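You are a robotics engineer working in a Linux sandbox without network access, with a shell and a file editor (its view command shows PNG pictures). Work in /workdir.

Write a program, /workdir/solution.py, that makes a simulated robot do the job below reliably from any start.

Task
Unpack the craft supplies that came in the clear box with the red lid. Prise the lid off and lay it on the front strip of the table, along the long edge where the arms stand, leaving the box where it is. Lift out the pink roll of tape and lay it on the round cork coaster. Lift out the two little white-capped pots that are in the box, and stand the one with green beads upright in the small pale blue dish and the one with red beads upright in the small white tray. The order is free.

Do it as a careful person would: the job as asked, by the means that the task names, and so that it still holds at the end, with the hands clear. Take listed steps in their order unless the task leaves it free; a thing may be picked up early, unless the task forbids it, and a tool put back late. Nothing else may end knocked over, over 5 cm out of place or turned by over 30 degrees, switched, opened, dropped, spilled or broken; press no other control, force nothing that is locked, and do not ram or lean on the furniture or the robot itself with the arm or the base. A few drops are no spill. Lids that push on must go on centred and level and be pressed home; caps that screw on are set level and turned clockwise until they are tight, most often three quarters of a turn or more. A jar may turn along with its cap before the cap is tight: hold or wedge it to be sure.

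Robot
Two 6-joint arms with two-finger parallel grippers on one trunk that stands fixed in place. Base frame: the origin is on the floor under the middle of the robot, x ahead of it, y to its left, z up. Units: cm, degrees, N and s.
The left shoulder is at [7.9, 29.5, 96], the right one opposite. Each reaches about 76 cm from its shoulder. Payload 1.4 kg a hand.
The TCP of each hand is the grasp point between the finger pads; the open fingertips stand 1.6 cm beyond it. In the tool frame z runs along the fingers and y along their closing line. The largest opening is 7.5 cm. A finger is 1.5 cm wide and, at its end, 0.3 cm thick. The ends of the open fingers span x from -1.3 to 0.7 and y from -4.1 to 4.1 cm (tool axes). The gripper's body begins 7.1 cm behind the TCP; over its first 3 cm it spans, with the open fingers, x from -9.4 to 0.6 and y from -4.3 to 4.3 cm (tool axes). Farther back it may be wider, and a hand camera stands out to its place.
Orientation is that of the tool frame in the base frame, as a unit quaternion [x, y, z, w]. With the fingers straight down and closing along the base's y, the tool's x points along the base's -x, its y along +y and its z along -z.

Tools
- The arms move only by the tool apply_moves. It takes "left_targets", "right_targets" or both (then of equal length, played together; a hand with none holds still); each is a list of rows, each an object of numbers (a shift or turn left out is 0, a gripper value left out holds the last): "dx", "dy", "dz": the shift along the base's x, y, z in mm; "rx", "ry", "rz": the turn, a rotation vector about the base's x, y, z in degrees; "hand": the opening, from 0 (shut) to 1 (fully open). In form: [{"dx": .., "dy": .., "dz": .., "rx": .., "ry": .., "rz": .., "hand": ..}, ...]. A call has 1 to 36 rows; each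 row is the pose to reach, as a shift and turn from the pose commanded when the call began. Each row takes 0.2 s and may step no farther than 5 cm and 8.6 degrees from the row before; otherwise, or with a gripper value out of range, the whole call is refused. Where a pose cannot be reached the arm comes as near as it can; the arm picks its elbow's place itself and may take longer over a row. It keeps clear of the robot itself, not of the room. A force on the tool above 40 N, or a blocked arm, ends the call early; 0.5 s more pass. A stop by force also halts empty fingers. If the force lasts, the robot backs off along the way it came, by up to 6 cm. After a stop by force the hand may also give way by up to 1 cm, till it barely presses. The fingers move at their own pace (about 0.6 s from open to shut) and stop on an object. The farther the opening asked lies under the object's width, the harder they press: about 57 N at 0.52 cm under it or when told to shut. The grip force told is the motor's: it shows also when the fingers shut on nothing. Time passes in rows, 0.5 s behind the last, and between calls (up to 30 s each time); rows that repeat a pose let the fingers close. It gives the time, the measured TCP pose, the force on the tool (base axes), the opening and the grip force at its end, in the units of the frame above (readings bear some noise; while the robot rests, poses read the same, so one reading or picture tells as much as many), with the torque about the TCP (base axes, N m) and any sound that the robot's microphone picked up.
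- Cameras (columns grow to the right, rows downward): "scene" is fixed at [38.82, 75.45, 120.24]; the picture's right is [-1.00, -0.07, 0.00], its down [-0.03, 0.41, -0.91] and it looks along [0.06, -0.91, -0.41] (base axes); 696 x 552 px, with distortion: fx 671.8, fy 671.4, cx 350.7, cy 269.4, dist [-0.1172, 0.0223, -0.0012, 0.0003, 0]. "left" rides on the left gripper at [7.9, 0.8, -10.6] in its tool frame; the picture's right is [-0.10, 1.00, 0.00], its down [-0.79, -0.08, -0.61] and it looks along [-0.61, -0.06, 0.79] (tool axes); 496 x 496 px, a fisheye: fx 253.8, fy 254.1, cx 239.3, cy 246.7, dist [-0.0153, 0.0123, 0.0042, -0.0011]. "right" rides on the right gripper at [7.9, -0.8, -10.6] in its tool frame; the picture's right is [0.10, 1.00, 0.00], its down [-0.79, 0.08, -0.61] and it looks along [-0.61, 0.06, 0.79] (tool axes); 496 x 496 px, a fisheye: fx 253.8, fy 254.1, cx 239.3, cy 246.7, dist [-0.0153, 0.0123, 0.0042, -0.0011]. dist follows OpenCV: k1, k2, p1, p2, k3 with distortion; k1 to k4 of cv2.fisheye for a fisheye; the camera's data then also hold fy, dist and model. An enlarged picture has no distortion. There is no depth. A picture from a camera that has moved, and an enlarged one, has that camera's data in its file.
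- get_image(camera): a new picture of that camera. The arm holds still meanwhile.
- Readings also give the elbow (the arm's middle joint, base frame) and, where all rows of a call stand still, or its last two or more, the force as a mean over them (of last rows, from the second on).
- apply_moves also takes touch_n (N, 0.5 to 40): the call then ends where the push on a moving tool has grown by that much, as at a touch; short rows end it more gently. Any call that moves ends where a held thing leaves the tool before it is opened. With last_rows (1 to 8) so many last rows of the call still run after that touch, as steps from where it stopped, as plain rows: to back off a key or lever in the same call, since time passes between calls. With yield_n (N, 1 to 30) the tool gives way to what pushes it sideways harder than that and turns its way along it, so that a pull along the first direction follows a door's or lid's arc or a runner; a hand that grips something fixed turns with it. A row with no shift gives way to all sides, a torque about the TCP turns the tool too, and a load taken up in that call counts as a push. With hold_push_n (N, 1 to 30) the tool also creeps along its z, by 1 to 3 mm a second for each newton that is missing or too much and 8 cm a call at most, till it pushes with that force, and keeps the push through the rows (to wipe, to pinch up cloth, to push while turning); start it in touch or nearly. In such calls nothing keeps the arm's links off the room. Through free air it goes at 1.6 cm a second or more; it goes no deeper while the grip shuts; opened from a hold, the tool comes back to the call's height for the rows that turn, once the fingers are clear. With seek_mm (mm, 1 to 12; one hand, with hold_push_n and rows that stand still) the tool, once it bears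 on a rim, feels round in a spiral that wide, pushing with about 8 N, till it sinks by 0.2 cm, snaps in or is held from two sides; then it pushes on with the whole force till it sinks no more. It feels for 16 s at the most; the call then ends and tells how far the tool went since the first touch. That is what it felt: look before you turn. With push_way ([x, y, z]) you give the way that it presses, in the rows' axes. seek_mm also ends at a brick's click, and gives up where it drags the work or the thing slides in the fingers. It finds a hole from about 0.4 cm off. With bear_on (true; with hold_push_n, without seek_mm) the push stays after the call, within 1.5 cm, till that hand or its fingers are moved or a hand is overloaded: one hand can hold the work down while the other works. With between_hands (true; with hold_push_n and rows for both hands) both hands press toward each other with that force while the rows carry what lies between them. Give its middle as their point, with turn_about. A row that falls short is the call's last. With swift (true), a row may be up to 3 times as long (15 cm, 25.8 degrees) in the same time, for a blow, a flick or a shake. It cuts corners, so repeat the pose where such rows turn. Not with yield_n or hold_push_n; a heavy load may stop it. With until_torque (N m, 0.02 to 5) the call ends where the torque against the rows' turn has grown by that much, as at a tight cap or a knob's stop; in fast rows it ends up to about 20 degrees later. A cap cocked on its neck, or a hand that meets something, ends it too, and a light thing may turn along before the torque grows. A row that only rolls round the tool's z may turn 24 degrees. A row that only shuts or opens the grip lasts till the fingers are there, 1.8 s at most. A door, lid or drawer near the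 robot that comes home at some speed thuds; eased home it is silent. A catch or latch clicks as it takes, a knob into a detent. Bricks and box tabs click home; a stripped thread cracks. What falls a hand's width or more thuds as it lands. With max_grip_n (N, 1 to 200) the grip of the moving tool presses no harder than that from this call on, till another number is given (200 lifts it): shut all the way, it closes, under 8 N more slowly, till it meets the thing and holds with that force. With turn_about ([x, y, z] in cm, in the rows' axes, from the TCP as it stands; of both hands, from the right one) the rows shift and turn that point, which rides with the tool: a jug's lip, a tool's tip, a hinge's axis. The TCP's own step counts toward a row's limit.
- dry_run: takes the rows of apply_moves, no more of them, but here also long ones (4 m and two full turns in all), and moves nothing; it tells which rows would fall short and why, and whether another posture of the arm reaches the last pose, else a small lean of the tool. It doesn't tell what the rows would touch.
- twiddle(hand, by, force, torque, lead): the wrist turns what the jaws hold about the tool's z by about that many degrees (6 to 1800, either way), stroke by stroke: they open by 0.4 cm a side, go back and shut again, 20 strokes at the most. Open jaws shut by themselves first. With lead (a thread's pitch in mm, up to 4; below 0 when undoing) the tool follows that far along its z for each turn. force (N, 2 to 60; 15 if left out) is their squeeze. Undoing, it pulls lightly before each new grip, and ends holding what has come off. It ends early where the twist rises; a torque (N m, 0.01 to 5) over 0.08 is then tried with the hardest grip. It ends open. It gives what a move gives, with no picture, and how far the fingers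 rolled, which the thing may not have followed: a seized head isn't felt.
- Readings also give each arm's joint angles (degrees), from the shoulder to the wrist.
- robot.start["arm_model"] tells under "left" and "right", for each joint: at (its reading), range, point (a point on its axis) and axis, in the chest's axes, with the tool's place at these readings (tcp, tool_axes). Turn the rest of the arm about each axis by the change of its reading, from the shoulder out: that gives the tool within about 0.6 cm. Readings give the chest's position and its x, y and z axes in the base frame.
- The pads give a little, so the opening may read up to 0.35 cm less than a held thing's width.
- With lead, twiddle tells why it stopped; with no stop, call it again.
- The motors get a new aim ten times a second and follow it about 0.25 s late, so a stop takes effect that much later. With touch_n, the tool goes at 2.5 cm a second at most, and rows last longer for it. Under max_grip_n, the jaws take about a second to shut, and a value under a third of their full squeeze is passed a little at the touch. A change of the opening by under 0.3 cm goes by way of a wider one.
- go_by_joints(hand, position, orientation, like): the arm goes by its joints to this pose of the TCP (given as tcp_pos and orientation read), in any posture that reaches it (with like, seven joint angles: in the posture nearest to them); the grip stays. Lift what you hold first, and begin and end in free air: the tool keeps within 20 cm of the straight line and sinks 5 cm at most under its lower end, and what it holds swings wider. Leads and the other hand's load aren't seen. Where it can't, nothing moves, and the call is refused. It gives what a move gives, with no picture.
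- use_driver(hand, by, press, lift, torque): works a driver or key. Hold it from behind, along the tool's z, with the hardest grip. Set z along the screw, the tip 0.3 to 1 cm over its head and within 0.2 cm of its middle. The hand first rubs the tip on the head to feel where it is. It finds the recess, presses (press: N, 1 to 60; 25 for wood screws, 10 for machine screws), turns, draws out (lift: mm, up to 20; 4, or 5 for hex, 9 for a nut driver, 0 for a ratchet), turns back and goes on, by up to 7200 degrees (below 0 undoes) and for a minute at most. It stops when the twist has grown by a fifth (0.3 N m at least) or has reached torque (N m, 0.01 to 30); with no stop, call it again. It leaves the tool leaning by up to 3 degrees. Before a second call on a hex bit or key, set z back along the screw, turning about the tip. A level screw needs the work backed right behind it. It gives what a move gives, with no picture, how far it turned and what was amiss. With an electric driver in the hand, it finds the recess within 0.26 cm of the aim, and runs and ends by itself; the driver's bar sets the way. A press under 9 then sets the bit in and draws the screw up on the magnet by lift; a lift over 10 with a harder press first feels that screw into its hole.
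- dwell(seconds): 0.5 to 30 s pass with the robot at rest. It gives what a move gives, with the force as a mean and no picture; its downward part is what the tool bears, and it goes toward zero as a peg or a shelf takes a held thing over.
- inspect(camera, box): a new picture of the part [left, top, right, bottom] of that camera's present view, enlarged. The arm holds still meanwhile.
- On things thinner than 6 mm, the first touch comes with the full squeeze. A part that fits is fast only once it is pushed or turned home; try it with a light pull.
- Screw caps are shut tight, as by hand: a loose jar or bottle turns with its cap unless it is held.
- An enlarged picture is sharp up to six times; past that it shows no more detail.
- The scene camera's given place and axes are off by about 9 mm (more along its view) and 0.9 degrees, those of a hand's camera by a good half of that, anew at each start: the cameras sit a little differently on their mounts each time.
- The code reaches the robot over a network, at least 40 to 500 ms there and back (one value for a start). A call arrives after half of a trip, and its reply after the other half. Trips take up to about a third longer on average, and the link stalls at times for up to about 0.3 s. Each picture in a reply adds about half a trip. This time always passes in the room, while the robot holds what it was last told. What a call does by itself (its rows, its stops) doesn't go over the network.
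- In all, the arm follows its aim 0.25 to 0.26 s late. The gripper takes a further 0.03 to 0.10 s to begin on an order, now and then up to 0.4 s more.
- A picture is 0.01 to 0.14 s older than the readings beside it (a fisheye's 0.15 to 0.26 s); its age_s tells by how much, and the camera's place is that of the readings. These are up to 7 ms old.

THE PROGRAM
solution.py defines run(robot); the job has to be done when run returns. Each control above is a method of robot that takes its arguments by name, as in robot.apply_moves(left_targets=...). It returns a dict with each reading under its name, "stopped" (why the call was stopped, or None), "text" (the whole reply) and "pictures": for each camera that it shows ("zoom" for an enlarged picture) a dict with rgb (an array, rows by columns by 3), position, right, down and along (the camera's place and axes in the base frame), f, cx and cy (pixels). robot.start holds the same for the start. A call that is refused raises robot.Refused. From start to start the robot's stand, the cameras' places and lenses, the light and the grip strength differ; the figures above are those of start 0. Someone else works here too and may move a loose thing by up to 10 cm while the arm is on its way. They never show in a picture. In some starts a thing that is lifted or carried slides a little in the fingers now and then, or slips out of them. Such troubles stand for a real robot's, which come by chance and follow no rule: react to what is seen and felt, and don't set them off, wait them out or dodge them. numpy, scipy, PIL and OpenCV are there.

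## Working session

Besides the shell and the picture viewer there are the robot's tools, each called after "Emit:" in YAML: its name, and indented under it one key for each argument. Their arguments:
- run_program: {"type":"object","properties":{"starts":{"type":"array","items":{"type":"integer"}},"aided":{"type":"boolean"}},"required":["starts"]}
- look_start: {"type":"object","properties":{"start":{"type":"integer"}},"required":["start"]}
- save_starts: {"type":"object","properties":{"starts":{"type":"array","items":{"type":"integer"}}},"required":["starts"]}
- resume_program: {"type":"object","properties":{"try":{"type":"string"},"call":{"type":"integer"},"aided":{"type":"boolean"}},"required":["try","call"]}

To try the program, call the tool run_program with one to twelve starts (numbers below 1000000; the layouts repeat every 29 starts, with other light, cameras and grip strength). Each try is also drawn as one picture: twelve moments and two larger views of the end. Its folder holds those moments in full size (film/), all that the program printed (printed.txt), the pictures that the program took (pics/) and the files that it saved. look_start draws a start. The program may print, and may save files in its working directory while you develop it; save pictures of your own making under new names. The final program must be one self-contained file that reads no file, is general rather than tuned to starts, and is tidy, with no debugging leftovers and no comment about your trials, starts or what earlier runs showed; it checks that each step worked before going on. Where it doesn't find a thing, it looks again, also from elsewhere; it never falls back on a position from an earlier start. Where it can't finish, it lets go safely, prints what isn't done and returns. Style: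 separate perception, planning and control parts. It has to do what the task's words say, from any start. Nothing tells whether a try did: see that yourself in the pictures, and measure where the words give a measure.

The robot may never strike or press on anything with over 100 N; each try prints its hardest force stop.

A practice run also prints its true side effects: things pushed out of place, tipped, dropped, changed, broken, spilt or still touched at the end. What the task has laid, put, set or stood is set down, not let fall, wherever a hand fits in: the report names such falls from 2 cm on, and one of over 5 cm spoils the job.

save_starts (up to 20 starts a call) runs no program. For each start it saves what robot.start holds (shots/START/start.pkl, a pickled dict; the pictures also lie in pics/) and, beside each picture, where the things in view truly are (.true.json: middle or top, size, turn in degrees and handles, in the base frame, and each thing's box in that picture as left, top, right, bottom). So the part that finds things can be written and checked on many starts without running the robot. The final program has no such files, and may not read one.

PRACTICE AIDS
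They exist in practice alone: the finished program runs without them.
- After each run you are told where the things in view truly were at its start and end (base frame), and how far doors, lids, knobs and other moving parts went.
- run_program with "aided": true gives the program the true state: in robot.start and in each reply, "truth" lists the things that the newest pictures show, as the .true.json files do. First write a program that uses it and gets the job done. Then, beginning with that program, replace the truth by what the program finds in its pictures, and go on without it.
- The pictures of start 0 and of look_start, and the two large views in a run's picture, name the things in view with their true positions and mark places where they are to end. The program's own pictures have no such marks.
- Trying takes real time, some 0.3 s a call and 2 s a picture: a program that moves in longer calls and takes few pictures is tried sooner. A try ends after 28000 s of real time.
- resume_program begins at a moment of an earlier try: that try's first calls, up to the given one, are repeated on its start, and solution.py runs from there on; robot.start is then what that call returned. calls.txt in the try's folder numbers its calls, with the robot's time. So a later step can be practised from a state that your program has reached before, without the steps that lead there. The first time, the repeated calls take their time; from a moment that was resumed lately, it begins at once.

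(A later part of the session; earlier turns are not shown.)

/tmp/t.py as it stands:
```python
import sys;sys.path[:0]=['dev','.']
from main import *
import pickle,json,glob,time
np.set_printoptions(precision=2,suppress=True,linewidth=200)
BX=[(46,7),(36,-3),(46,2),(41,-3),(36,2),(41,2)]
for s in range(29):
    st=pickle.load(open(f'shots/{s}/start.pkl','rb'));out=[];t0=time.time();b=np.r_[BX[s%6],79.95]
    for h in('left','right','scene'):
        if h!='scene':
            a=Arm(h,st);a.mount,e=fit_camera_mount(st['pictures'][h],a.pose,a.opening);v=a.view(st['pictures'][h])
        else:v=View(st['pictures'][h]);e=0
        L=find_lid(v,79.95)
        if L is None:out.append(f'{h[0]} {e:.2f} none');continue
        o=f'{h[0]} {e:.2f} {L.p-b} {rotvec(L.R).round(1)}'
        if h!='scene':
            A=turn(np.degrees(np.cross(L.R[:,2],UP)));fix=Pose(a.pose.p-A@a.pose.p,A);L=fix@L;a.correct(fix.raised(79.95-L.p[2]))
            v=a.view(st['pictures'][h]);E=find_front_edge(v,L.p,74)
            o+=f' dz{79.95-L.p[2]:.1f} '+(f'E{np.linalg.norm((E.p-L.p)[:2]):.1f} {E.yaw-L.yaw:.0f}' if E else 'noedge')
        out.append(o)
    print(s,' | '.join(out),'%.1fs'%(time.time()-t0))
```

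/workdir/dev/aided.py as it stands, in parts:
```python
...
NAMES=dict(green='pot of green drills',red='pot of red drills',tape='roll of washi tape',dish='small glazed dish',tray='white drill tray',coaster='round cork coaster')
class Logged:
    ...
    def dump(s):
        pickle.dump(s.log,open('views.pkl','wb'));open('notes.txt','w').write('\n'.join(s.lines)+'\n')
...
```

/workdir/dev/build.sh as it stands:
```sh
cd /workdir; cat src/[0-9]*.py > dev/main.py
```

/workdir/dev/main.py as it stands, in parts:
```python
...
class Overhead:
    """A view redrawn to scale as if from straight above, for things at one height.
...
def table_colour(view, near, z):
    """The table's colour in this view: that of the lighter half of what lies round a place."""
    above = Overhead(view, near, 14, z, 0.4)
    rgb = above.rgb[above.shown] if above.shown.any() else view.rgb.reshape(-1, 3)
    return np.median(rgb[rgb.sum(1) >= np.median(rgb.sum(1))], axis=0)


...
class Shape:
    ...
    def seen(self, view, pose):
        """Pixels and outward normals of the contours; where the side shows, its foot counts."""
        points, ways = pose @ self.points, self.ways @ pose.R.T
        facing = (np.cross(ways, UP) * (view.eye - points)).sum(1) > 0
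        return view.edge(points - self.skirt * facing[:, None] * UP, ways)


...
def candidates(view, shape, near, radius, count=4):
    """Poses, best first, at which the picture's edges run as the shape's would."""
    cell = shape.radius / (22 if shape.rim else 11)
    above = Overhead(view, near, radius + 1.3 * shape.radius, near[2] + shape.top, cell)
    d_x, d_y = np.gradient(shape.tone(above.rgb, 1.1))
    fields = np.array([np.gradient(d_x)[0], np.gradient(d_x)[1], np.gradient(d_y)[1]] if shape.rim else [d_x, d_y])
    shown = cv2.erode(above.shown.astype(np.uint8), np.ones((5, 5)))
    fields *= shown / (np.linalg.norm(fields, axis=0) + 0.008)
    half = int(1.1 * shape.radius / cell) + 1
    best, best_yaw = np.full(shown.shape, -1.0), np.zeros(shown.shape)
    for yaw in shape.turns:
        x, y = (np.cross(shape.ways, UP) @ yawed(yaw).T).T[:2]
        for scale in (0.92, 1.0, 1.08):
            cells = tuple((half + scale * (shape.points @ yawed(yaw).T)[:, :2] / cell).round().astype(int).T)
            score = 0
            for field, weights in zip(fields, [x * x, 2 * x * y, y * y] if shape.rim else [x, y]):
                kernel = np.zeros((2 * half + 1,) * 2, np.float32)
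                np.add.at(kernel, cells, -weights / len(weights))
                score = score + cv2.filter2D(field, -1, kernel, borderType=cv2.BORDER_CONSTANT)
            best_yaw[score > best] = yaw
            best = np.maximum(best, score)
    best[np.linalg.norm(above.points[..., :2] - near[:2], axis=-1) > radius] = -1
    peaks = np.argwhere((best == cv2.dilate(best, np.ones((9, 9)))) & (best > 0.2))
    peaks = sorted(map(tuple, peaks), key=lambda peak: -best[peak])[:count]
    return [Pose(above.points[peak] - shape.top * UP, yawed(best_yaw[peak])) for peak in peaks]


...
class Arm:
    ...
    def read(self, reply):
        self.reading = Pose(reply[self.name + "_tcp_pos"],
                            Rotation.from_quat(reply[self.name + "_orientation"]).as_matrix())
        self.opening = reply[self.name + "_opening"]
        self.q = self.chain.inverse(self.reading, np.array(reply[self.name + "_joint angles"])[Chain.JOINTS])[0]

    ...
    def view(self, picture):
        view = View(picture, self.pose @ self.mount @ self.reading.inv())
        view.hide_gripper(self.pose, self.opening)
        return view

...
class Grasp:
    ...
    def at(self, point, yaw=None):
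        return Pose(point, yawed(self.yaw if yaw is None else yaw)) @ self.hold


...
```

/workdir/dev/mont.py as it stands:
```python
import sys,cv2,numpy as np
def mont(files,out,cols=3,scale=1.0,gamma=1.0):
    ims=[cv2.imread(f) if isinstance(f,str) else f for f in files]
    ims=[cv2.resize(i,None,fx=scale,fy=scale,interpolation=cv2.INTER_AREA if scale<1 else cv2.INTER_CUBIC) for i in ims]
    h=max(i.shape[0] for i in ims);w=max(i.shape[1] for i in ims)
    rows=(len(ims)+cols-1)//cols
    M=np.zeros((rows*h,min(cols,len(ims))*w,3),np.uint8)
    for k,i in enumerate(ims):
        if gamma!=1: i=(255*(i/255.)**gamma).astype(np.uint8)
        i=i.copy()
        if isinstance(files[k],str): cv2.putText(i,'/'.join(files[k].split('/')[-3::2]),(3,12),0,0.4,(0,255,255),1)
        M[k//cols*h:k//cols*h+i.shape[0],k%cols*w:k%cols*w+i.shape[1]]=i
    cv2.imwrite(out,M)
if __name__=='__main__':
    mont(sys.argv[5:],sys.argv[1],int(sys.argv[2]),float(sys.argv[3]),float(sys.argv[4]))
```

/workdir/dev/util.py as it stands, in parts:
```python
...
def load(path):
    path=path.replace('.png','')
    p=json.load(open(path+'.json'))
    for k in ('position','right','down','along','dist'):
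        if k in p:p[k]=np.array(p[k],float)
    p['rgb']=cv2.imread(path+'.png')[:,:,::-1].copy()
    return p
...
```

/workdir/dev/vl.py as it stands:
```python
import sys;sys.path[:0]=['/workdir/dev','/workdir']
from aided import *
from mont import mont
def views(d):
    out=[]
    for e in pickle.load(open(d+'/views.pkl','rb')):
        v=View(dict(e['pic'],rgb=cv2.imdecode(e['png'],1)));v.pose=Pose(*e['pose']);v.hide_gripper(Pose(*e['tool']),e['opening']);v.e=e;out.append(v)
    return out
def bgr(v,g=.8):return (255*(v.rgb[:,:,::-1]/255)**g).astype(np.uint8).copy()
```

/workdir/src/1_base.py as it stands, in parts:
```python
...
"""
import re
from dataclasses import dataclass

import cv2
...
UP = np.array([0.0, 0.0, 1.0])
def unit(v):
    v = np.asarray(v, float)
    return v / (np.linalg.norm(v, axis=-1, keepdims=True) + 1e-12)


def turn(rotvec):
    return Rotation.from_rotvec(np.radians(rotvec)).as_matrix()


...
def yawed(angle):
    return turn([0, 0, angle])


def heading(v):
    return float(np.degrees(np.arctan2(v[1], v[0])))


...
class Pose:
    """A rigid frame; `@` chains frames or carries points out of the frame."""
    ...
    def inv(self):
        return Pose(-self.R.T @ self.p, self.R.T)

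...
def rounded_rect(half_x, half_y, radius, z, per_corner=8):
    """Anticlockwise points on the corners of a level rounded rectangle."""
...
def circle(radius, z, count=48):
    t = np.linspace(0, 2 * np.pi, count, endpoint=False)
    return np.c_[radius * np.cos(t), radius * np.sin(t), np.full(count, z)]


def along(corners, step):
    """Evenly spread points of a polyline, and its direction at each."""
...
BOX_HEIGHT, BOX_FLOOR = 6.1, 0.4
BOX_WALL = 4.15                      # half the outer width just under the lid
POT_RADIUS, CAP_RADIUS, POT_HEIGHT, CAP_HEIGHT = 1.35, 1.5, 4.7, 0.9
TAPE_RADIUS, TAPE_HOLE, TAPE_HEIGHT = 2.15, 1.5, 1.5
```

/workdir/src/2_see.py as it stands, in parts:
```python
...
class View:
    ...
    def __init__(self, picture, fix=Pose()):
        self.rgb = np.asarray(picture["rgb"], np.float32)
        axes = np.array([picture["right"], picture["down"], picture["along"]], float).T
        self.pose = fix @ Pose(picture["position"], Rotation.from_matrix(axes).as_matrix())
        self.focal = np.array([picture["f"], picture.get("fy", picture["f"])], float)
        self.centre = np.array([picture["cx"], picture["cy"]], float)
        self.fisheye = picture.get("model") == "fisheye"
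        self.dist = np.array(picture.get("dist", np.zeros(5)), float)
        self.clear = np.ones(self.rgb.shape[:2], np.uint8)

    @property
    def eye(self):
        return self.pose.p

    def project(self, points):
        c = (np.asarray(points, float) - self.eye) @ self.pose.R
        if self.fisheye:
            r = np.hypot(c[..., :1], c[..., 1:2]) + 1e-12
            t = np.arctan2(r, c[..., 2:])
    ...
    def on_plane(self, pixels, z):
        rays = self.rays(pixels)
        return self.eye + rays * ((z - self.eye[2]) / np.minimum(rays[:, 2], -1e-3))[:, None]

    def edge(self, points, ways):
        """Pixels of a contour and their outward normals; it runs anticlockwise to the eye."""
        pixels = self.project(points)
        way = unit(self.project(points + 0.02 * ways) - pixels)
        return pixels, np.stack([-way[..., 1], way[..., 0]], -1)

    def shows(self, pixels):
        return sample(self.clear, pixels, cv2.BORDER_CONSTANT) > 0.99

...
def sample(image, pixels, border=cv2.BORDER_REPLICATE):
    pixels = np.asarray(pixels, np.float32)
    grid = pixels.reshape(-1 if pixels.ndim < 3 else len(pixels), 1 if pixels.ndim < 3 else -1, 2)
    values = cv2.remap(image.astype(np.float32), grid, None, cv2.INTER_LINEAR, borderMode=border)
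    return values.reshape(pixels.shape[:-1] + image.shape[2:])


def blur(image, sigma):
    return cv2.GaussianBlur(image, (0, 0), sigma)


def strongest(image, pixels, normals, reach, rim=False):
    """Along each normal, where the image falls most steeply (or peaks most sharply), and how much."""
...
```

View /tmp/m.png

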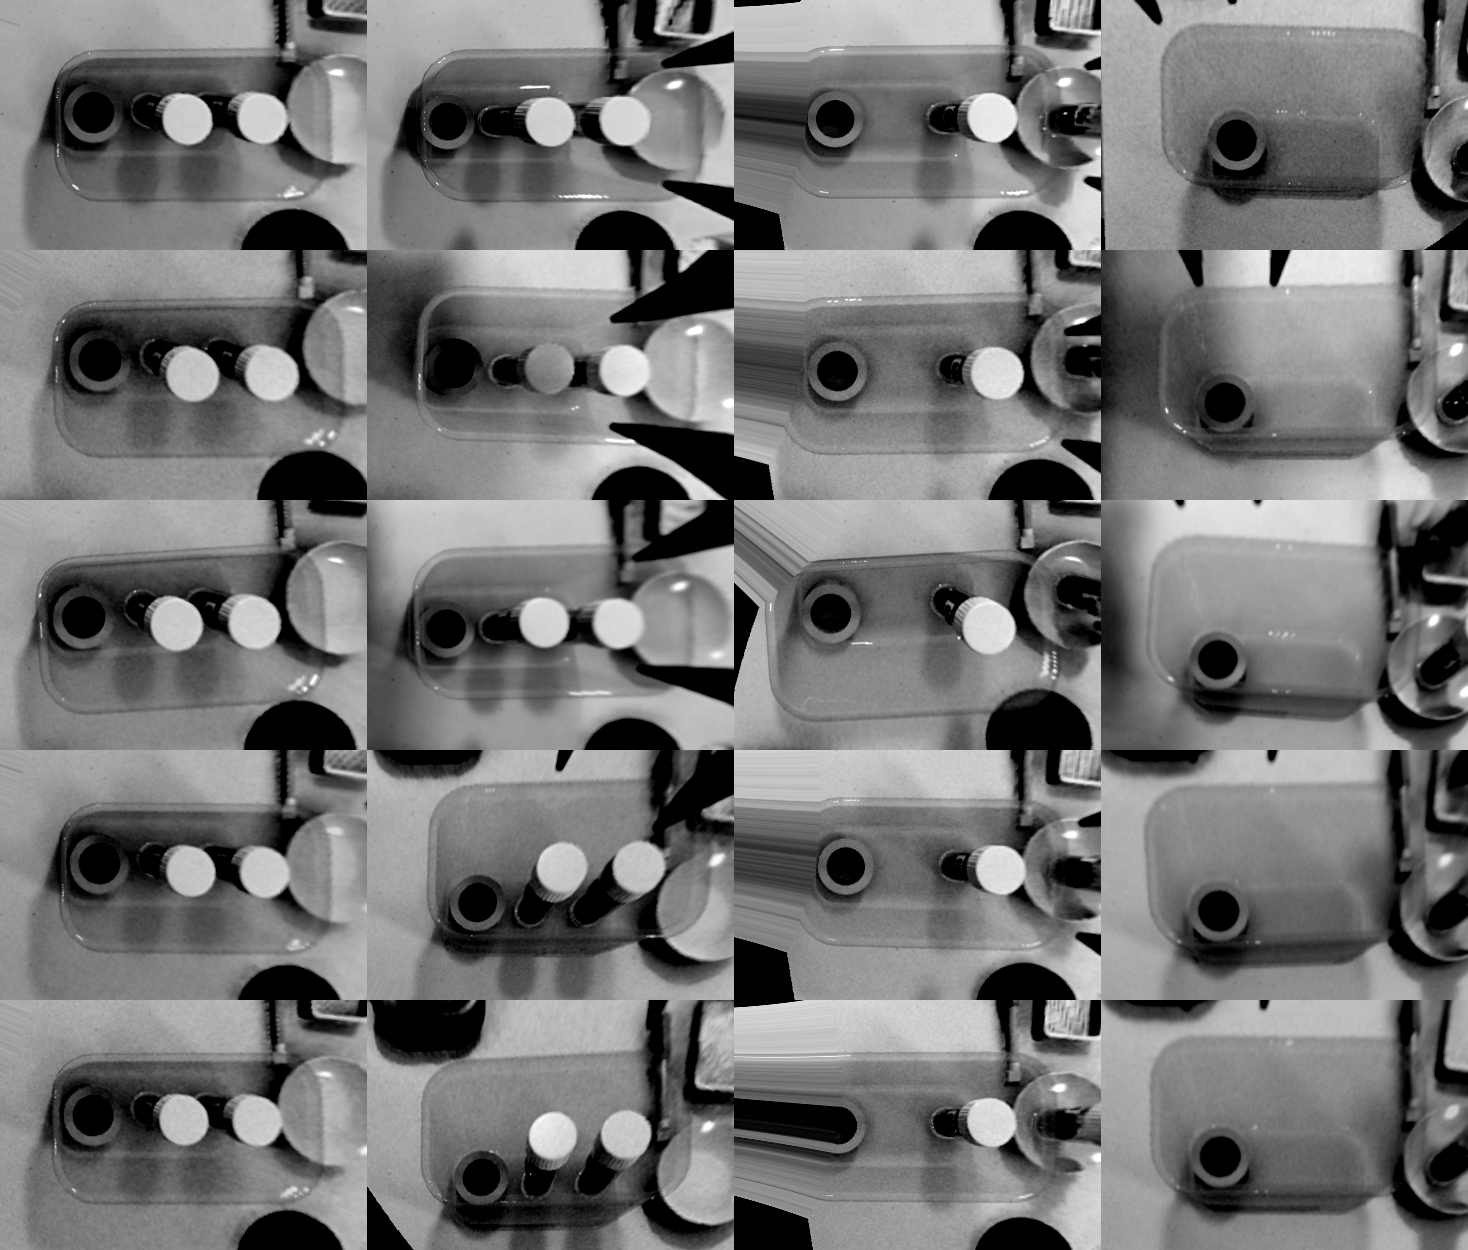

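```bash
cd /workdir && cat > src/2c_things.py <<'E'


# ---- The open box and the small things -----------------------------------------------

class Shape:
    """What a thing looks like from above.

    Across its level contours a blend of the colours' logarithms falls from the inside out, or,
    for a thin rim, peaks. `tint` bounds its colour as the logarithms of red/green and blue/green
    against the table's. `floor` is the height at which something stands in or on it.
    """

    def __init__(self, loops, blend, tint, least=0.55, rim=False, skirt=0.0, floor=None):
        step = sum(np.ptp(loop, axis=0).max() for loop in loops) / 20
        parts = [along(np.vstack([loop, loop[:1]]), step) for loop in loops]
        self.points, self.ways = (np.vstack(part) for part in zip(*parts))
        self.blend, self.tint = np.array(blend, np.float32), np.array(tint)
        self.least, self.rim, self.skirt, self.floor = least, rim, skirt, floor
        self.top, self.half = self.points[0, 2], self.points[:, :2].max(0)
        self.oblong = np.ptp(self.half) > 0.5

    def tone(self, rgb, sigma):
        return np.log(blur(rgb, sigma) + 12) @ self.blend

    def outline(self, view, pose):
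        """Pixels and outward normals of the contours; where the side shows, its foot counts."""
        points, ways = pose @ self.points, self.ways @ pose.R.T
        facing = (np.cross(ways, UP) * (view.eye - points)).sum(1) > 0
        return view.edge(points - self.skirt * facing[:, None] * UP, ways)

    def covers(self, pose, point, margin=0.0):
        local = np.abs(pose.inv() @ point)[:2]
        return bool((local < self.half + margin).all() if self.oblong else np.hypot(*local) < self.half[0] + margin)


GREY, NEUTRAL = np.full(3, 1 / 3), ((-0.15, -0.2), (0.15, 0.2))
POT = Shape([circle(CAP_RADIUS, POT_HEIGHT)], GREY, NEUTRAL, least=0.68)
SHAPES = {
    "box": Shape([rounded_rect(8.1, 4.5, 2.6, BOX_HEIGHT)], -GREY, NEUTRAL, least=0.45, floor=0.4),
    "coaster": Shape([circle(4.02, 0.45, 64)], (0, -0.3, -0.7), ((-0.1, -0.9), (0.4, -0.1)), skirt=0.45, floor=0.5),
    "dish": Shape([circle(4.12, 1.4, 64)], (-1.5, 0, 1.5), ((-0.4, 0), (0, 0.4)), least=0.5, floor=0.38),
    "tray": Shape([rounded_rect(4.27, 2.34, 0.6, 1.1, 3)], GREY, NEUTRAL, least=0.65, rim=True, floor=0.25),
    "tape": Shape([circle(TAPE_RADIUS, 1.35), circle(TAPE_HOLE, 1.35)[::-1]], (0.9, -1.0, 0.5), ((0.1, 0.05), (0.9, 0.9))),
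    "green": POT,
    "red": POT,
}


class Sighting:
    """A shape's pose in a view, with the edges that bear it out."""

    def __init__(self, shape, pose):
        self.shape, self.pose = shape, pose

    def trace(self, view, reach):
        shape = self.shape
        pixels, self.normals = shape.outline(view, self.pose)
        self.found, strength = strongest(view.tone(shape), pixels, self.normals, reach, shape.rim)
        self.shown = view.shows(pixels + 3 * self.normals) & view.shows(pixels - 3 * self.normals)
        self.valid = self.shown & (strength > 0.004)

    def misses(self, view, pose):
        return ((self.shape.outline(view, pose)[0] - self.found) * self.normals).sum(1)[self.valid]

    def share(self, view):
        """How much of the contours lies on edges."""
        return (np.abs(self.misses(view, self.pose)) < 0.9).sum() / max(self.shown.sum(), 0.7 * len(self.shown))

    def colour(self, view):
        ring = self.shape.points[:len(self.shape.points) // 2 if self.shape is SHAPES["tape"] else None]
        pixels = view.project(self.pose @ (ring * [0.83, 0.83, 1]))
        return np.median(sample(view.rgb, pixels)[view.shows(pixels)].reshape(-1, 3), axis=0) + 1


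def adjust(view, sightings, pivot, spread, known=None):
    """Fit the camera and the things' places on the table to the traced edges together.

    The camera may shift by about `spread` and turn about `pivot`; the things are drawn
    toward their `known` poses. Moves view and sightings, and returns the camera's fix.
    """
    start, known = view.pose, known or [sighting.pose for sighting in sightings]

    def unpack(x):
        fix = Pose(pivot + x[:3], turn(x[3:6])) @ Pose(-pivot)
        return fix, [Pose(s.pose.p + [*y[:2], 0], yawed(y[2] * s.shape.oblong) @ s.pose.R)
                     for s, y in zip(sightings, x[6:].reshape(-1, 3))]

    def misses(x):
        fix, poses = unpack(x)
        view.pose = fix @ start
        edges = [s.misses(view, pose) / 0.6 for s, pose in zip(sightings, poses)]
        moved = [2 * (pose.p - old.p)[:2] / 0.3 for pose, old in zip(poses, known) if old is not None]
        return np.concatenate([*edges, *moved, 2 * x[:3] / spread, 2 * x[3:6] / 3.0, x[6:] / 20])

    x = least_squares(misses, np.zeros(6 + 3 * len(sightings)), loss="soft_l1", max_nfev=10, ftol=1e-3,
                      x_scale=[1, 1, 1, 3, 3, 3] + [1, 1, 10] * len(sightings)).x
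    fix, poses = unpack(x)
    view.pose = fix @ start
    for sighting, pose in zip(sightings, poses):
        sighting.pose = pose
    return fix


def candidates(view, shape, near, radius, turns):
    """Poses, best first, at which the picture's edges run as the shape's would."""
    cell = shape.half[0] / (20 if shape.oblong else 11)
    above = Overhead(view, near, radius + 1.4 * shape.half[0], near[2] + shape.top, cell)
    d_x, d_y = np.gradient(shape.tone(above.rgb, 1.0))
    fields = np.array([np.gradient(d_x)[0], np.gradient(d_x)[1], np.gradient(d_y)[1]] if shape.rim else [d_x, d_y])
    shown = cv2.erode(above.shown.astype(np.uint8), np.ones((5, 5)))
    fields *= shown / (np.linalg.norm(fields, axis=0) + 0.008)
    half = int(1.1 * np.linalg.norm(shape.points[:, :2], axis=1).max() / cell) + 1
    best, best_yaw = np.full(shown.shape, -1.0), np.zeros(shown.shape)
    for yaw in turns if shape.oblong else [0]:
        x, y = (np.cross(shape.ways, UP) @ yawed(yaw).T).T[:2]
        for scale in (0.94, 1.0, 1.06):
            cells = tuple((half + scale * (shape.points @ yawed(yaw).T)[:, :2] / cell).round().astype(int).T)
            score = 0
            for field, weights in zip(fields, [x * x, 2 * x * y, y * y] if shape.rim else [x, y]):
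                kernel = np.zeros((2 * half + 1,) * 2, np.float32)
                np.add.at(kernel, cells, -weights / len(weights))
                score = score + cv2.filter2D(field, -1, kernel, borderType=cv2.BORDER_CONSTANT)
            best_yaw[score > best] = yaw
            best = np.maximum(best, score)
    offset = above.points - view.eye
    steep = -offset[..., 2] > 0.55 * np.linalg.norm(offset, axis=-1)
    within = np.linalg.norm(above.points[..., :2] - near[:2], axis=-1) < radius
    peaks = np.argwhere((best == cv2.dilate(best, np.ones((9, 9)))) & (best > 0.22) & steep & within)
    return [Pose(above.points[peak] - shape.top * UP, yawed(best_yaw[peak]))
            for peak in sorted(map(tuple, peaks), key=lambda peak: -best[peak])]


def sightings_of(view, shape, near, radius, turns, table):
    """The candidates that have the shape's colour and its contours, one by one."""
    for pose in candidates(view, shape, near, radius, turns)[:5]:
        sighting, trial = Sighting(shape, pose), copy(view)
        tint = np.log(sighting.colour(view) / table)
        tint = tint[[0, 2]] - tint[1]
        DEBUG.append([shape, pose, tint, None])
        if (tint < shape.tint[0]).any() or (tint > shape.tint[1]).any():
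            continue
        for reach in (max(3, round(0.06 * np.ptp(shape.outline(view, pose)[0], axis=0).max())), 3):
            sighting.trace(trial, reach)
            adjust(trial, [sighting], pose.p + shape.top * UP, 0.8)
        DEBUG[-1][3] = sighting.share(trial)
        if sighting.share(trial) > shape.least:
            middle = trial.project(sighting.pose @ (shape.top * UP))
            sighting.pose.p = view.on_plane([middle], pose.p[2] + shape.top)[0] - shape.top * UP
            yield sighting


DEBUG = []


def redness(view, pot):
    """How red the beads look beside the white of the cap: about 0.3 for red, -0.1 for green."""
    facing = heading(view.eye - pot @ (POT_HEIGHT * UP))
    side = np.array([yawed(facing + angle) @ [1.1, 0, z] for angle in range(-70, 71, 10) for z in np.arange(0.6, 2.7, 0.2)])
    pixels = view.project(pot.p + side)
    if view.shows(pixels).mean() < 0.5:
        return None
    rgb = sample(blur(view.rgb, 0.8), pixels)[view.shows(pixels)] + 5
    beads = rgb[rgb[:, 2] <= np.percentile(rgb[:, 2], 40)].mean(0)
    white = np.percentile(rgb, 90, axis=0)
    return float(np.log(beads[0] / beads[1]) - np.log(white[0] / white[1]))
E
python - <<'E'
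s=open('/workdir/src/1_base.py').read()
s=s.replace("import re\n","import re\nfrom copy import copy\n")
s=s.replace("= 1.35, 1.5, 4.7, 0.9","= 1.35, 1.55, 4.7, 0.9").replace("= 2.15, 1.5, 1.5","= 2.2, 1.45, 1.5")
open('/workdir/src/1_base.py','w').write(s)
s=open('/workdir/src/2_see.py').read()
s=s.replace('''np.uint8)

    @property
    def eye''','''np.uint8)
        self.tones = {}

    def tone(self, shape):
        if shape not in self.tones:
            self.tones[shape] = shape.tone(self.rgb, 0.9)
        return self.tones[shape]

    @property
    def eye''')
open('/workdir/src/2_see.py','w').write(s)
E
sh dev/build.sh
cat > dev/det.py <<'E'
import sys;sys.path.insert(0,'/workdir/dev')
from vl import *
import time
cv2.setNumThreads(1)
NAMES['box']='food box'
def one(d):
    out=[]
    for k,v in enumerate(views(d)):
        if k<10: continue
        col=table_colour(v,v.e['box'][0],v.e['table'])
        for n,sh in SHAPES.items():
            t=v.e['truth'].get(NAMES[n])
            if not t or t['tilt']>5: continue
            foot=np.r_[t['centre'][:2],t['foot_top_z'][0]-74+v.e['table']]
            if foot[2]-v.e['table']>1 or v.e['tool'][0][2]-v.e['table']<7: continue
            vis=v.shows(sh.outline(v,Pose(foot,yawed(t['yaw'])))[0]).mean();el=-unit(foot+sh.top*UP-v.eye)[2]
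            main.DEBUG.clear();t0=time.time()
            ss=list(sightings_of(v,sh,foot,12,range(0,180,6),col))
            out.append((d,k,n,vis,el,[(x[1].p-foot,x[1].yaw,x[2],x[3],redness(v,x[1]) if sh is POT else 0) for x in main.DEBUG],foot,t['yaw'],time.time()-t0))
    return out
if __name__=='__main__':
    from multiprocessing import Pool
    out=sum(Pool(2).map(one,['runs/019_start0','runs/019_start1']+['runs/020_start%d'%k for k in (3,4,6,8)]),[])
    pickle.dump(out,open('/tmp/det.pkl','wb'))
E
cat > dev/det2.py <<'E'
from det import *
out=pickle.load(open('/tmp/det.pkl','rb'))
P=lambda a,q=(0,5,25,50,95,100):np.percentile(a,q) if len(a) else []
for n in SHAPES:
    o=[x for x in out if x[2]==n];good=[x for x in o if x[3]>.75 and x[4]>.62]
    T=[];F=[];miss=[]
    for x in o:
        c=[c for c in x[5] if np.linalg.norm(c[0])<2.2]
        if x in good:
            if c:T.append(c[0])
            else:miss.append((x[0][-1],x[1]))
        F+=[(round(float(c[3]),2),x[0][-1],x[1],c[0][:2].round(0).tolist()) for c in x[5] if np.linalg.norm(c[0])>=2.2 and c[3] and not (SHAPES[n] is POT and any(np.linalg.norm(y[6]-x[6]-c[0])<2.2 for y in out if y[:2]==x[:2] and SHAPES[y[2]] is POT))]
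    print(n,len(good),'miss',miss,'time %.2f'%np.mean([x[8] for x in o]));print('  share',P([c[3] or 0 for c in T]),'r/g',P([c[2][0] for c in T],(0,50,100)),'b/g',P([c[2][1] for c in T],(0,50,100)))
    if SHAPES[n] is POT:print('  red',P([c[4] for c in T if c[4] is not None]))
    print('  false',sorted(F)[::-1][:6])
E
cd dev; export OMP_NUM_THREADS=1 OPENBLAS_NUM_THREADS=1; time python det.py 2>&1 | tail -5; python det2.py
```

```text
    return self._map_async(func, iterable, mapstar, chunksize).get()
           ~~~~~~~~~~~~~~~~~~~~~~~~~~~~~~~~~~~~~~~~~~~~~~~~~~~~~~~^^
    raise self._value
FileNotFoundError: [Errno 2] No such file or directory: 'runs/019_start0/views.pkl'
box 0 miss [] time nan
  share [] r/g [] b/g []
  false []
real	0m0.652s
user	0m0.561s
sys	0m0.098s
numpy/_core/fromnumeric.py:3860: RuntimeWarning: Mean of empty slice.
  return _methods._mean(a, axis=axis, dtype=dtype,
numpy/_core/_methods.py:144: RuntimeWarning: invalid value encountered in scalar divide
  ret = ret.dtype.type(ret / rcount)
Traceback (most recent call last):
  File "/workdir/dev/det2.py", line 12, in <module>
    F+=[(round(float(c[3]),2),x[0][-1],x[1],c[0][:2].round(0).tolist()) for c in x[5] if np.linalg.norm(c[0])>=2.2 and c[3] and not (SHAPES[n] is POT and any(np.linalg.norm(y[6]-x[6]-c[0])<2.2 for y in out if y[:2]==x[:2] and SHAPES[y[2]] is POT))]
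                                                                                                                       ~^^^
ValueError: The truth value of an array with more than one element is ambiguous. Use a.any() or a.all()
```

```bash
cd /workdir; export OMP_NUM_THREADS=1 OPENBLAS_NUM_THREADS=1; time python dev/det.py 2>&1 | tail -5; python dev/det2.py
```

```text
box 47 miss [('0', 13), ('0', 16), ('0', 23), ('1', 27), ('1', 28), ('3', 20), ('3', 21), ('3', 27), ('3', 28), ('4', 28), ('4', 30), ('6', 20), ('6', 23), ('6', 30)] time 0.47
  share [0.19 0.23 0.34 0.52 0.73 0.81] r/g [-0.02 -0.    0.04] b/g [-0.02  0.    0.05]
  false [(0.63, '4', 21, [-4.0, 1.0]), (0.56, '4', 20, [-5.0, 0.0]), (0.54, '1', 18, [5.0, 3.0]), (0.52, '3', 20, [9.0, 6.0]), (0.51, '4', 12, [7.0, -1.0]), (0.5, '0', 27, [11.0, 3.0])]
coaster 54 miss [('6', 33)] time 0.04
  share [0.44 0.72 0.97 1.   1.   1.  ] r/g [0.11 0.14 0.18] b/g [-0.42 -0.35 -0.3 ]
  false [(0.81, '6', 33, [-2.0, -2.0])]
dish 73 miss [('6', 12)] time 0.11
  share [0.   0.63 0.7  0.78 1.   1.  ] r/g [-0.11 -0.08 -0.02] b/g [-0.03  0.05  0.08]
  false [(0.94, '6', 13, [2.0, 1.0]), (0.94, '6', 12, [-3.0, -3.0]), (0.72, '6', 33, [-3.0, -3.0]), (0.66, '6', 31, [-2.0, -2.0]), (0.52, '6', 16, [-2.0, 6.0]), (0.49, '6', 21, [1.0, 4.0])]
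tray 49 miss [] time 0.82
  share [0.81 0.84 0.91 0.98 1.   1.  ] r/g [-0.05  0.01  0.06] b/g [-0.04 -0.01  0.04]
  false [(1.0, '1', 20, [2.0, 1.0]), (1.0, '1', 10, [2.0, 1.0]), (1.0, '0', 12, [2.0, 0.0]), (0.88, '3', 19, [-2.0, -2.0]), (0.86, '8', 23, [-1.0, -2.0]), (0.86, '6', 12, [-3.0, -4.0])]
tape 57 miss [('6', 33)] time 0.05
  share [0.   0.59 0.94 0.96 1.   1.  ] r/g [0.07 0.33 0.37] b/g [0.07 0.28 0.32]
  false [(0.98, '0', 30, [1.0, 2.0]), (0.65, '6', 33, [-2.0, -2.0]), (0.32, '0', 28, [1.0, -3.0]), (0.3, '3', 28, [-0.0, -4.0]), (0.28, '8', 27, [-0.0, -3.0]), (0.28, '8', 16, [0.0, -4.0])]
green 27 miss [('1', 14)] time 0.23
  share [0.81 0.83 0.9  0.94 1.   1.  ] r/g [-0.03 -0.01  0.02] b/g [-0.01  0.02  0.05]
  red [-0.08 -0.07 -0.02 -0.    0.08  0.09]
  false [(1.0, '6', 33, [-3.0, -3.0]), (0.98, '3', 26, [-3.0, 12.0]), (0.75, '4', 27, [-2.0, 8.0]), (0.71, '6', 12, [9.0, -5.0]), (0.69, '8', 33, [-11.0, -5.0]), (0.67, '8', 30, [-2.0, -4.0])]
red 55 miss [('1', 21), ('1', 26), ('6', 12)] time 0.20
  share [0.38 0.72 0.85 0.94 1.   1.  ] r/g [-0.04 -0.    0.05] b/g [-0.05  0.02  0.05]
  red [0.02 0.03 0.07 0.09 0.23 0.28]
  false [(0.75, '4', 27, [-4.0, -3.0]), (0.73, '6', 18, [5.0, 2.0]), (0.73, '6', 12, [4.0, -5.0]), (0.69, '4', 16, [5.0, -1.0]), (0.67, '4', 13, [6.0, -1.0]), (0.67, '4', 12, [9.0, 8.0])]
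real	1m52.123s
user	3m27.288s
sys	0m1.275s
```

```bash
cd /workdir && cat > /tmp/a.py <<'E'
from det import *
out=pickle.load(open('/tmp/det.pkl','rb'))
V={d:views(d) for d in set(x[0] for x in out)}
ims=[]
for n in('green','red'):
    o=[(x,[c for c in x[5] if np.linalg.norm(c[0])<2.2]) for x in out if x[2]==n and x[3]>.75 and x[4]>.62]
    o=[(c[0][4],x,c[0]) for x,c in o if c and c[0][4] is not None and c[0][3]>.7]
    o.sort(key=lambda a:a[0]*(1 if n=='red' else -1))
    for r,x,c in o[:20]:
        v=V[x[0]][x[1]];p=x[6]+c[0];f=heading(v.eye-p)
        U,Z=np.meshgrid(np.linspace(-2,2,120),np.linspace(6,-1,210))
        pts=p+np.stack([0*U+.8,U,Z],-1)@yawed(f).T
        im=sample(v.rgb,v.project(pts));w=np.median(sample(v.rgb,v.project(p+circle(1,4.7))),0);im=im/w*230
        m=im.mean(2,keepdims=True);im=np.clip(m+2.5*(im-m),0,255)[:,:,::-1].astype(np.uint8).copy()
        cv2.putText(im,'%s %d %.2f'%(x[0][-1],x[1],r),(2,12),0,.4,(255,0,0),1);ims.append(im)
mont(ims,'/tmp/m.png',10,1)
E
PYTHONPATH=dev python /tmp/a.py
```

```text
Traceback (most recent call last):
  File "/tmp/a.py", line 1, in <module>
    from det import *
  File "/workdir/dev/det.py", line 2, in <module>
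    from vl import *
  File "/workdir/dev/vl.py", line 2, in <module>
    from aided import *
  File "/workdir/dev/aided.py", line 1, in <module>
    import main,pickle,traceback
  File "/workdir/dev/main.py", line 10, in <module>
    import cv2
ModuleNotFoundError: No module named 'cv2'
```

View /tmp/m.png

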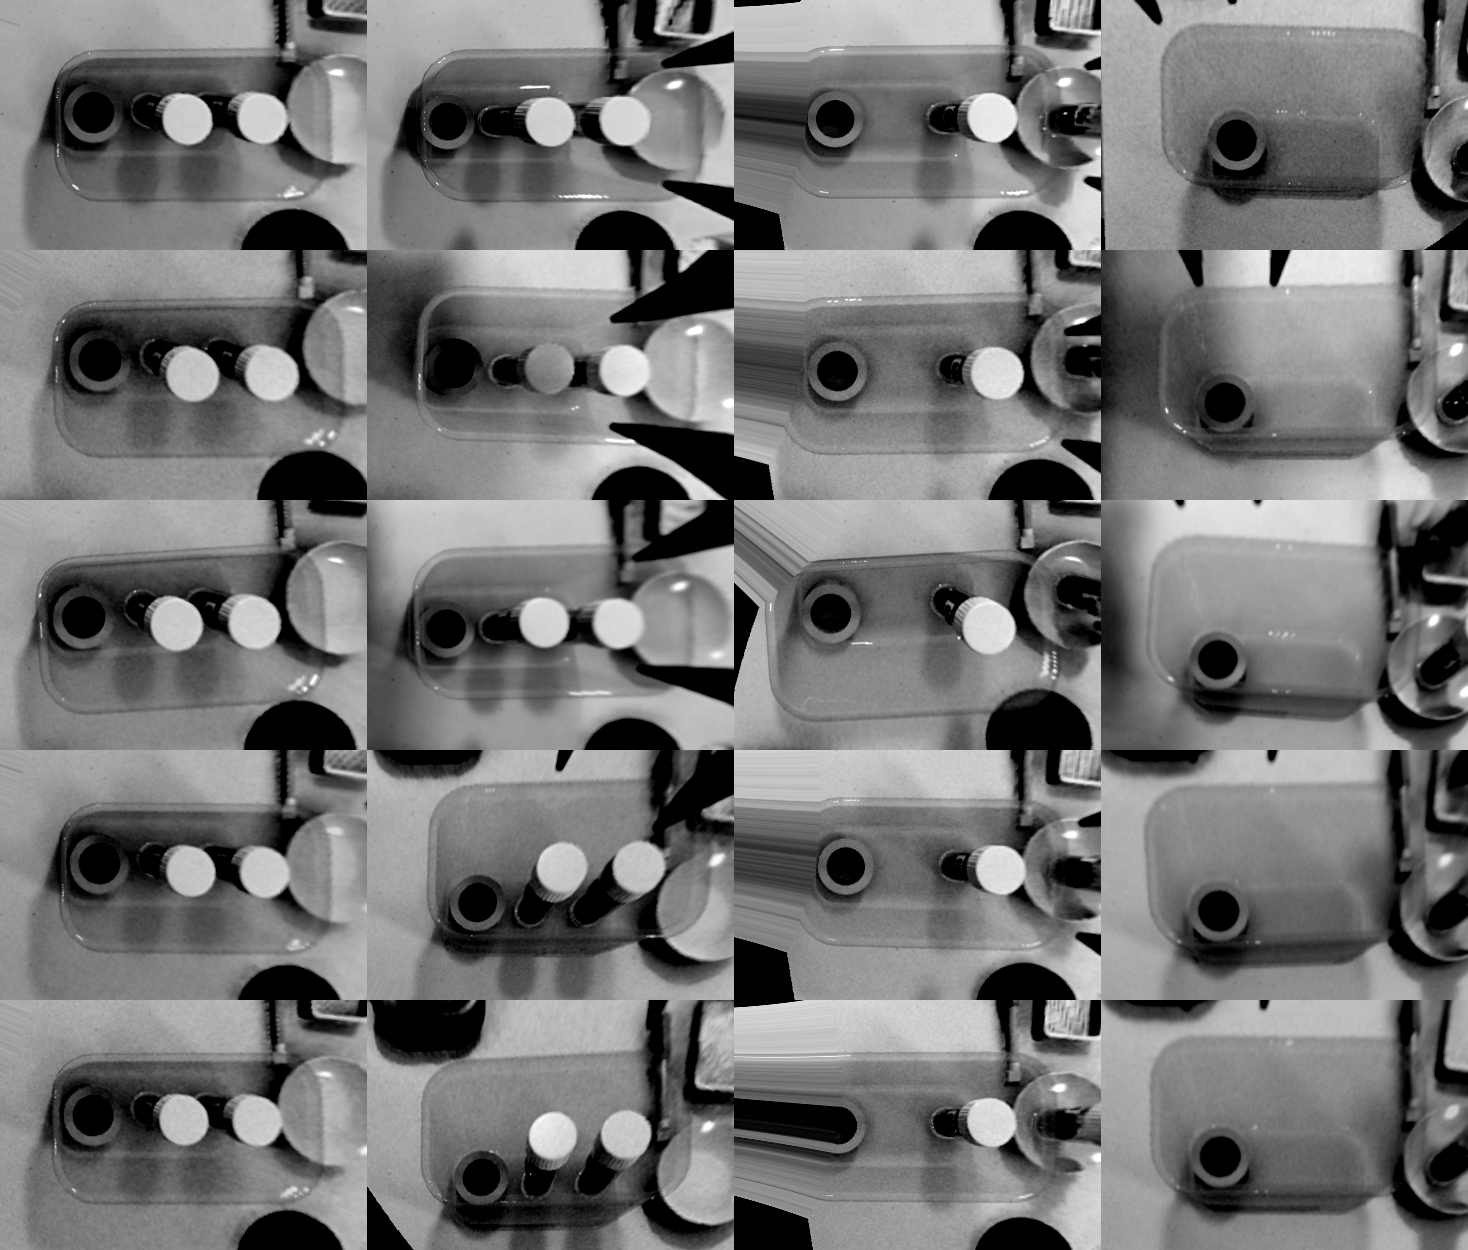

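```bash
cd /workdir && cp /tmp/a.py dev/t.py && python dev/t.py && echo ok
```

```text
ok
```

View /tmp/m.png

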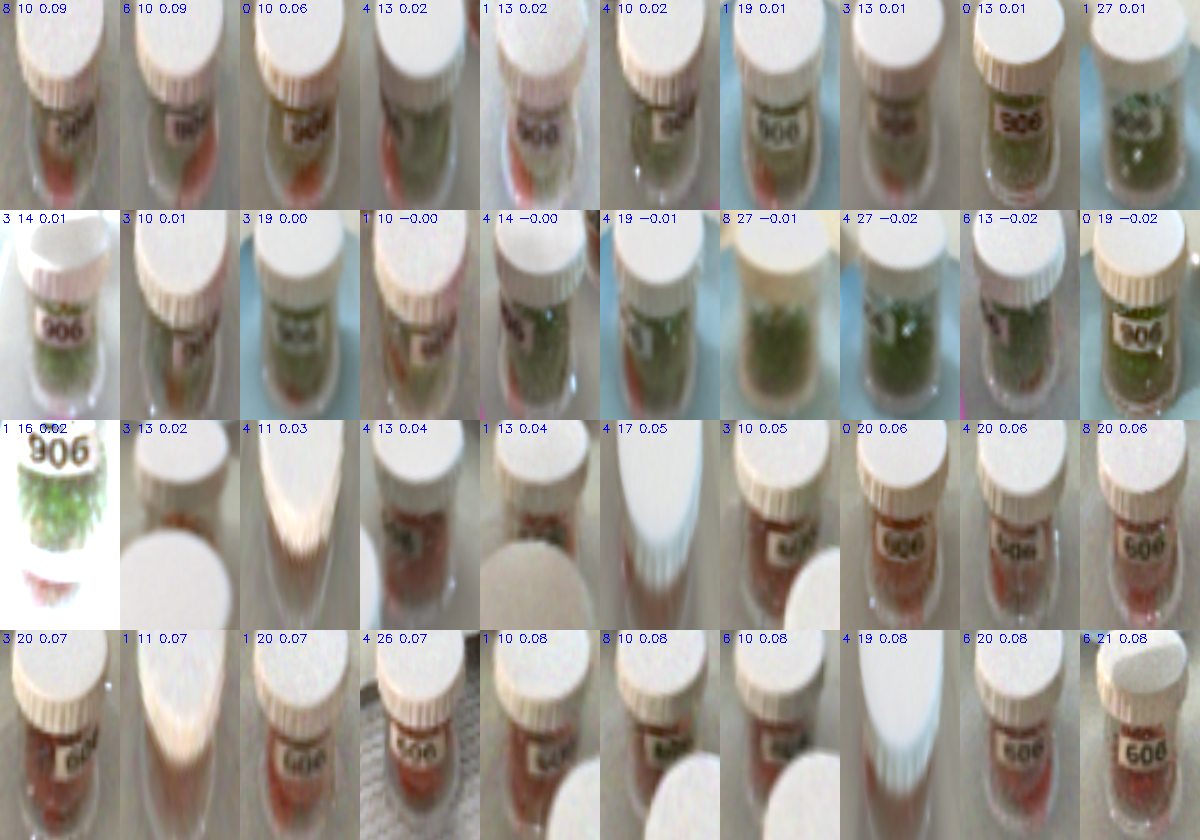

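```bash
cd /workdir && cat > dev/t.py <<'E'
from det import *
out=pickle.load(open('/tmp/det.pkl','rb'))
V={d:views(d) for d in set(x[0] for x in out)}
def red2(view,pot,col,q):
    facing = heading(view.eye - pot @ (POT_HEIGHT * UP))
    side = np.array([yawed(facing + angle) @ [1.1, 0, z] for angle in range(-60, 61, 10) for z in np.arange(0.8, 3.3, 0.2)])
    pixels = view.project(pot.p + side)
    rgb = (sample(blur(view.rgb, 1.0), pixels)[view.shows(pixels)]+3)/(col+3)
    b = rgb[rgb[:, 2] <= np.percentile(rgb[:, 2], 40)]
    return np.percentile(np.log(b[:,0]/b[:,1]),q),np.median(b[:,2])/np.median(sample(view.rgb,view.project(pot@circle(1,4.7)))[:,2]/col[2])
for n in('green','red'):
    o=[(x,[c for c in x[5] if np.linalg.norm(c[0])<2.2]) for x in out if x[2]==n and x[3]>.75 and .62<x[4]<.88]
    o=[(x,c[0]) for x,c in o if c and c[0][4] is not None and c[0][3]>.7]
    for q in (10,25,50):
        r=np.array([red2(V[x[0]][x[1]],Pose(x[6]+c[0]),table_colour(V[x[0]][x[1]],x[6],x[6][2]),q) for x,c in o]);print(n,q,np.percentile(r[:,0],(0,5,25,50,75,95,100)))
    print('dark',np.percentile(r[:,1],(0,50,90,100)))
    r=np.array([red2(V[x[0]][x[1]],Pose(x[6]+c[0]),table_colour(V[x[0]][x[1]],x[6],x[6][2]),25)[1] for x in out if x[2]==n for c in x[5] if c[3] and .55<c[3]<.8 and c[4] is not None and np.linalg.norm(c[0])>2.2]);print('false dark',np.sort(r)[:12],len(r))
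# box edge offsets
ims=[]
for x in [x for x in out if x[2]=='box' and x[3]>.8 and x[4]>.62][::4][:8]:
    v=V[x[0]][x[1]];c=[c for c in x[5] if np.linalg.norm(c[0])<2.2]
    p=Pose(x[6]+c[0][0],yawed(c[0][1])) if c else Pose(x[6]);s=Sighting(SHAPES['box'],p)
    for r in(6,3):s.trace(v,r);adjust(v,[s],p.p+6.1*UP,.8)
    o=Overhead(v,s.pose.p,(10,6),s.pose.p[2]+6.1,0.05)
    g=np.log(o.rgb.mean(2)+12);g=np.clip(128+400*(g-np.median(g)),0,255).astype(np.uint8);im=cv2.cvtColor(g,cv2.COLOR_GRAY2BGR)
    for a,b,ok in zip(o.pixels(s.pose@s.shape.points),o.pixels(v.on_plane(s.found,o.z)),s.valid):
        cv2.circle(im,tuple(a.round().astype(int)),1,(0,255,0),-1)
        if ok:cv2.circle(im,tuple(b.round().astype(int)),1,(0,0,255),-1)
    im=np.ascontiguousarray(im.transpose(1,0,2));cv2.putText(im,'%s %d %.2f %d'%(x[0][-1],x[1],s.share(v),len(c)),(2,12),0,.5,(255,0,0),1);ims.append(im)
mont(ims,'/tmp/m.png',4,1)
E
python dev/t.py
```

```text
green 10 [-0.13 -0.11 -0.04 -0.01  0.01  0.05  0.06]
green 25 [-0.1  -0.08 -0.03 -0.    0.02  0.06  0.07]
green 50 [-0.08 -0.06 -0.02  0.    0.04  0.08  0.08]
dark [0.22 0.3  0.37 0.46]
false dark [0.25 0.33 0.38 0.44 0.48 0.5  0.51 0.51 0.51 0.51 0.54 0.54] 38
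red 10 [-0.02  0.02  0.05  0.06  0.1   0.13  0.14]
red 25 [-0.    0.04  0.07  0.09  0.13  0.16  0.17]
red 50 [0.01 0.06 0.11 0.14 0.17 0.23 0.27]
dark [0.26 0.33 0.38 0.73]
false dark [0.22 0.25 0.31 0.35 0.41 0.41 0.42 0.45 0.45 0.49 0.5  0.51] 38
```

View /tmp/m.png

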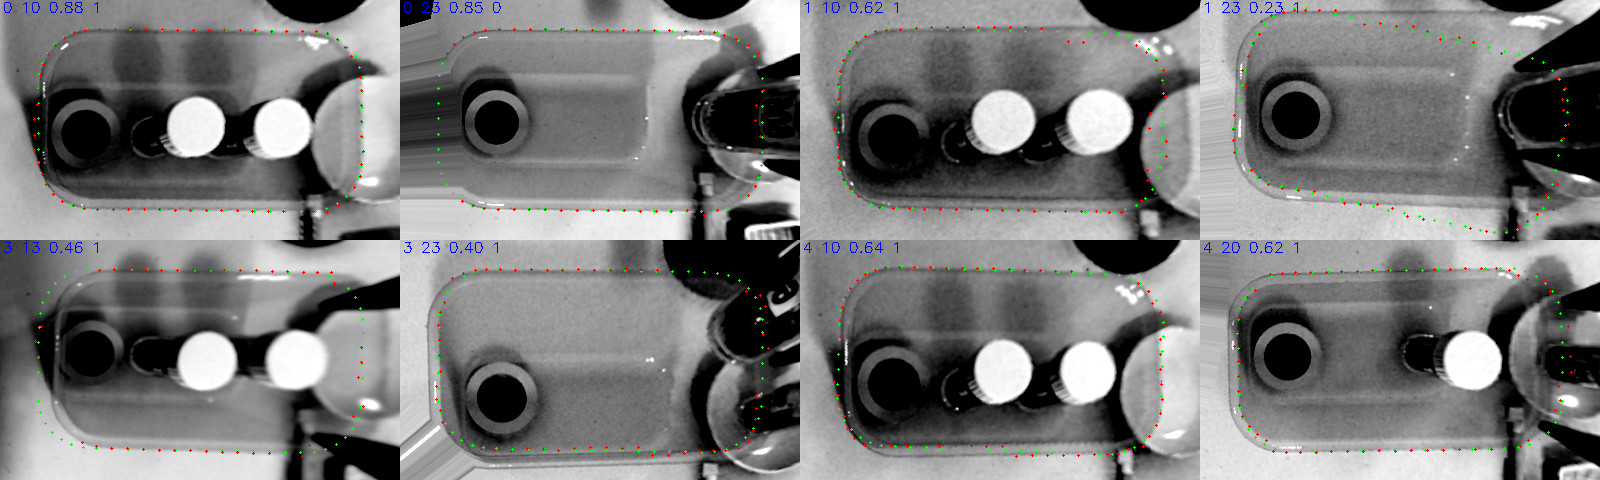

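```bash
cd /workdir && cat > dev/t.py <<'E'
from det import *
def red2(view,pot,col,q):
    facing = heading(view.eye - pot @ (POT_HEIGHT * UP))
    side = np.array([yawed(facing + angle) @ [1.1, 0, z] for angle in range(-60, 61, 10) for z in np.arange(0.6, 3.0, 0.2)])
    pixels = view.project(pot.p + side)
    rgb = (sample(blur(view.rgb, 1.0), pixels)[view.shows(pixels)]+3)/(col+3)
    b = rgb[rgb[:, 2] <= np.percentile(rgb[:, 2], 40)]
    return np.percentile(np.log(b[:,0]/b[:,1]),q),pixels
ims=[]
for d in ['runs/019_start0','runs/019_start1']+['runs/020_start%d'%k for k in (3,4,6,8)]:
    vs=views(d);r=[]
    for k in (16,17,18,23,24,25):
        v=vs[k];T=Pose(*v.e['tool']);foot=T@[-.7,0,0]-4.25*UP
        a,px=red2(v,Pose(foot),table_colour(v,v.e['box'][0],v.e['table']),50);r.append(a)
        if k in(17,24):
            im=cv2.resize(bgr(v)[150:300,180:300],None,fx=2,fy=2,interpolation=cv2.INTER_CUBIC)
            for z,rr in((0,1.35),(3.8,1.55),(4.7,1.55)):
                for p in v.project(foot+circle(rr,z,24)):cv2.circle(im,tuple(((p-[180,150])*2+.5).round().astype(int)),1,(0,255,0),-1)
            ims.append(im)
    print(d,np.array(r))
mont(ims,'/tmp/m.png',6,1)
E
python dev/t.py
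```

```text
runs/019_start0 [ 0.05  0.   -0.01  0.28  0.34  0.23]
runs/019_start1 [0.02 0.02 0.   0.02 0.03 0.04]
runs/020_start3 [-0.   -0.01 -0.01  0.25  0.27  0.24]
runs/020_start4 [-0.01 -0.   -0.03  0.2   0.26  0.26]
runs/020_start6 [-0.05 -0.04 -0.05  0.2   0.22  0.23]
runs/020_start8 [-0.03 -0.02 -0.03  0.26  0.26  0.25]
```

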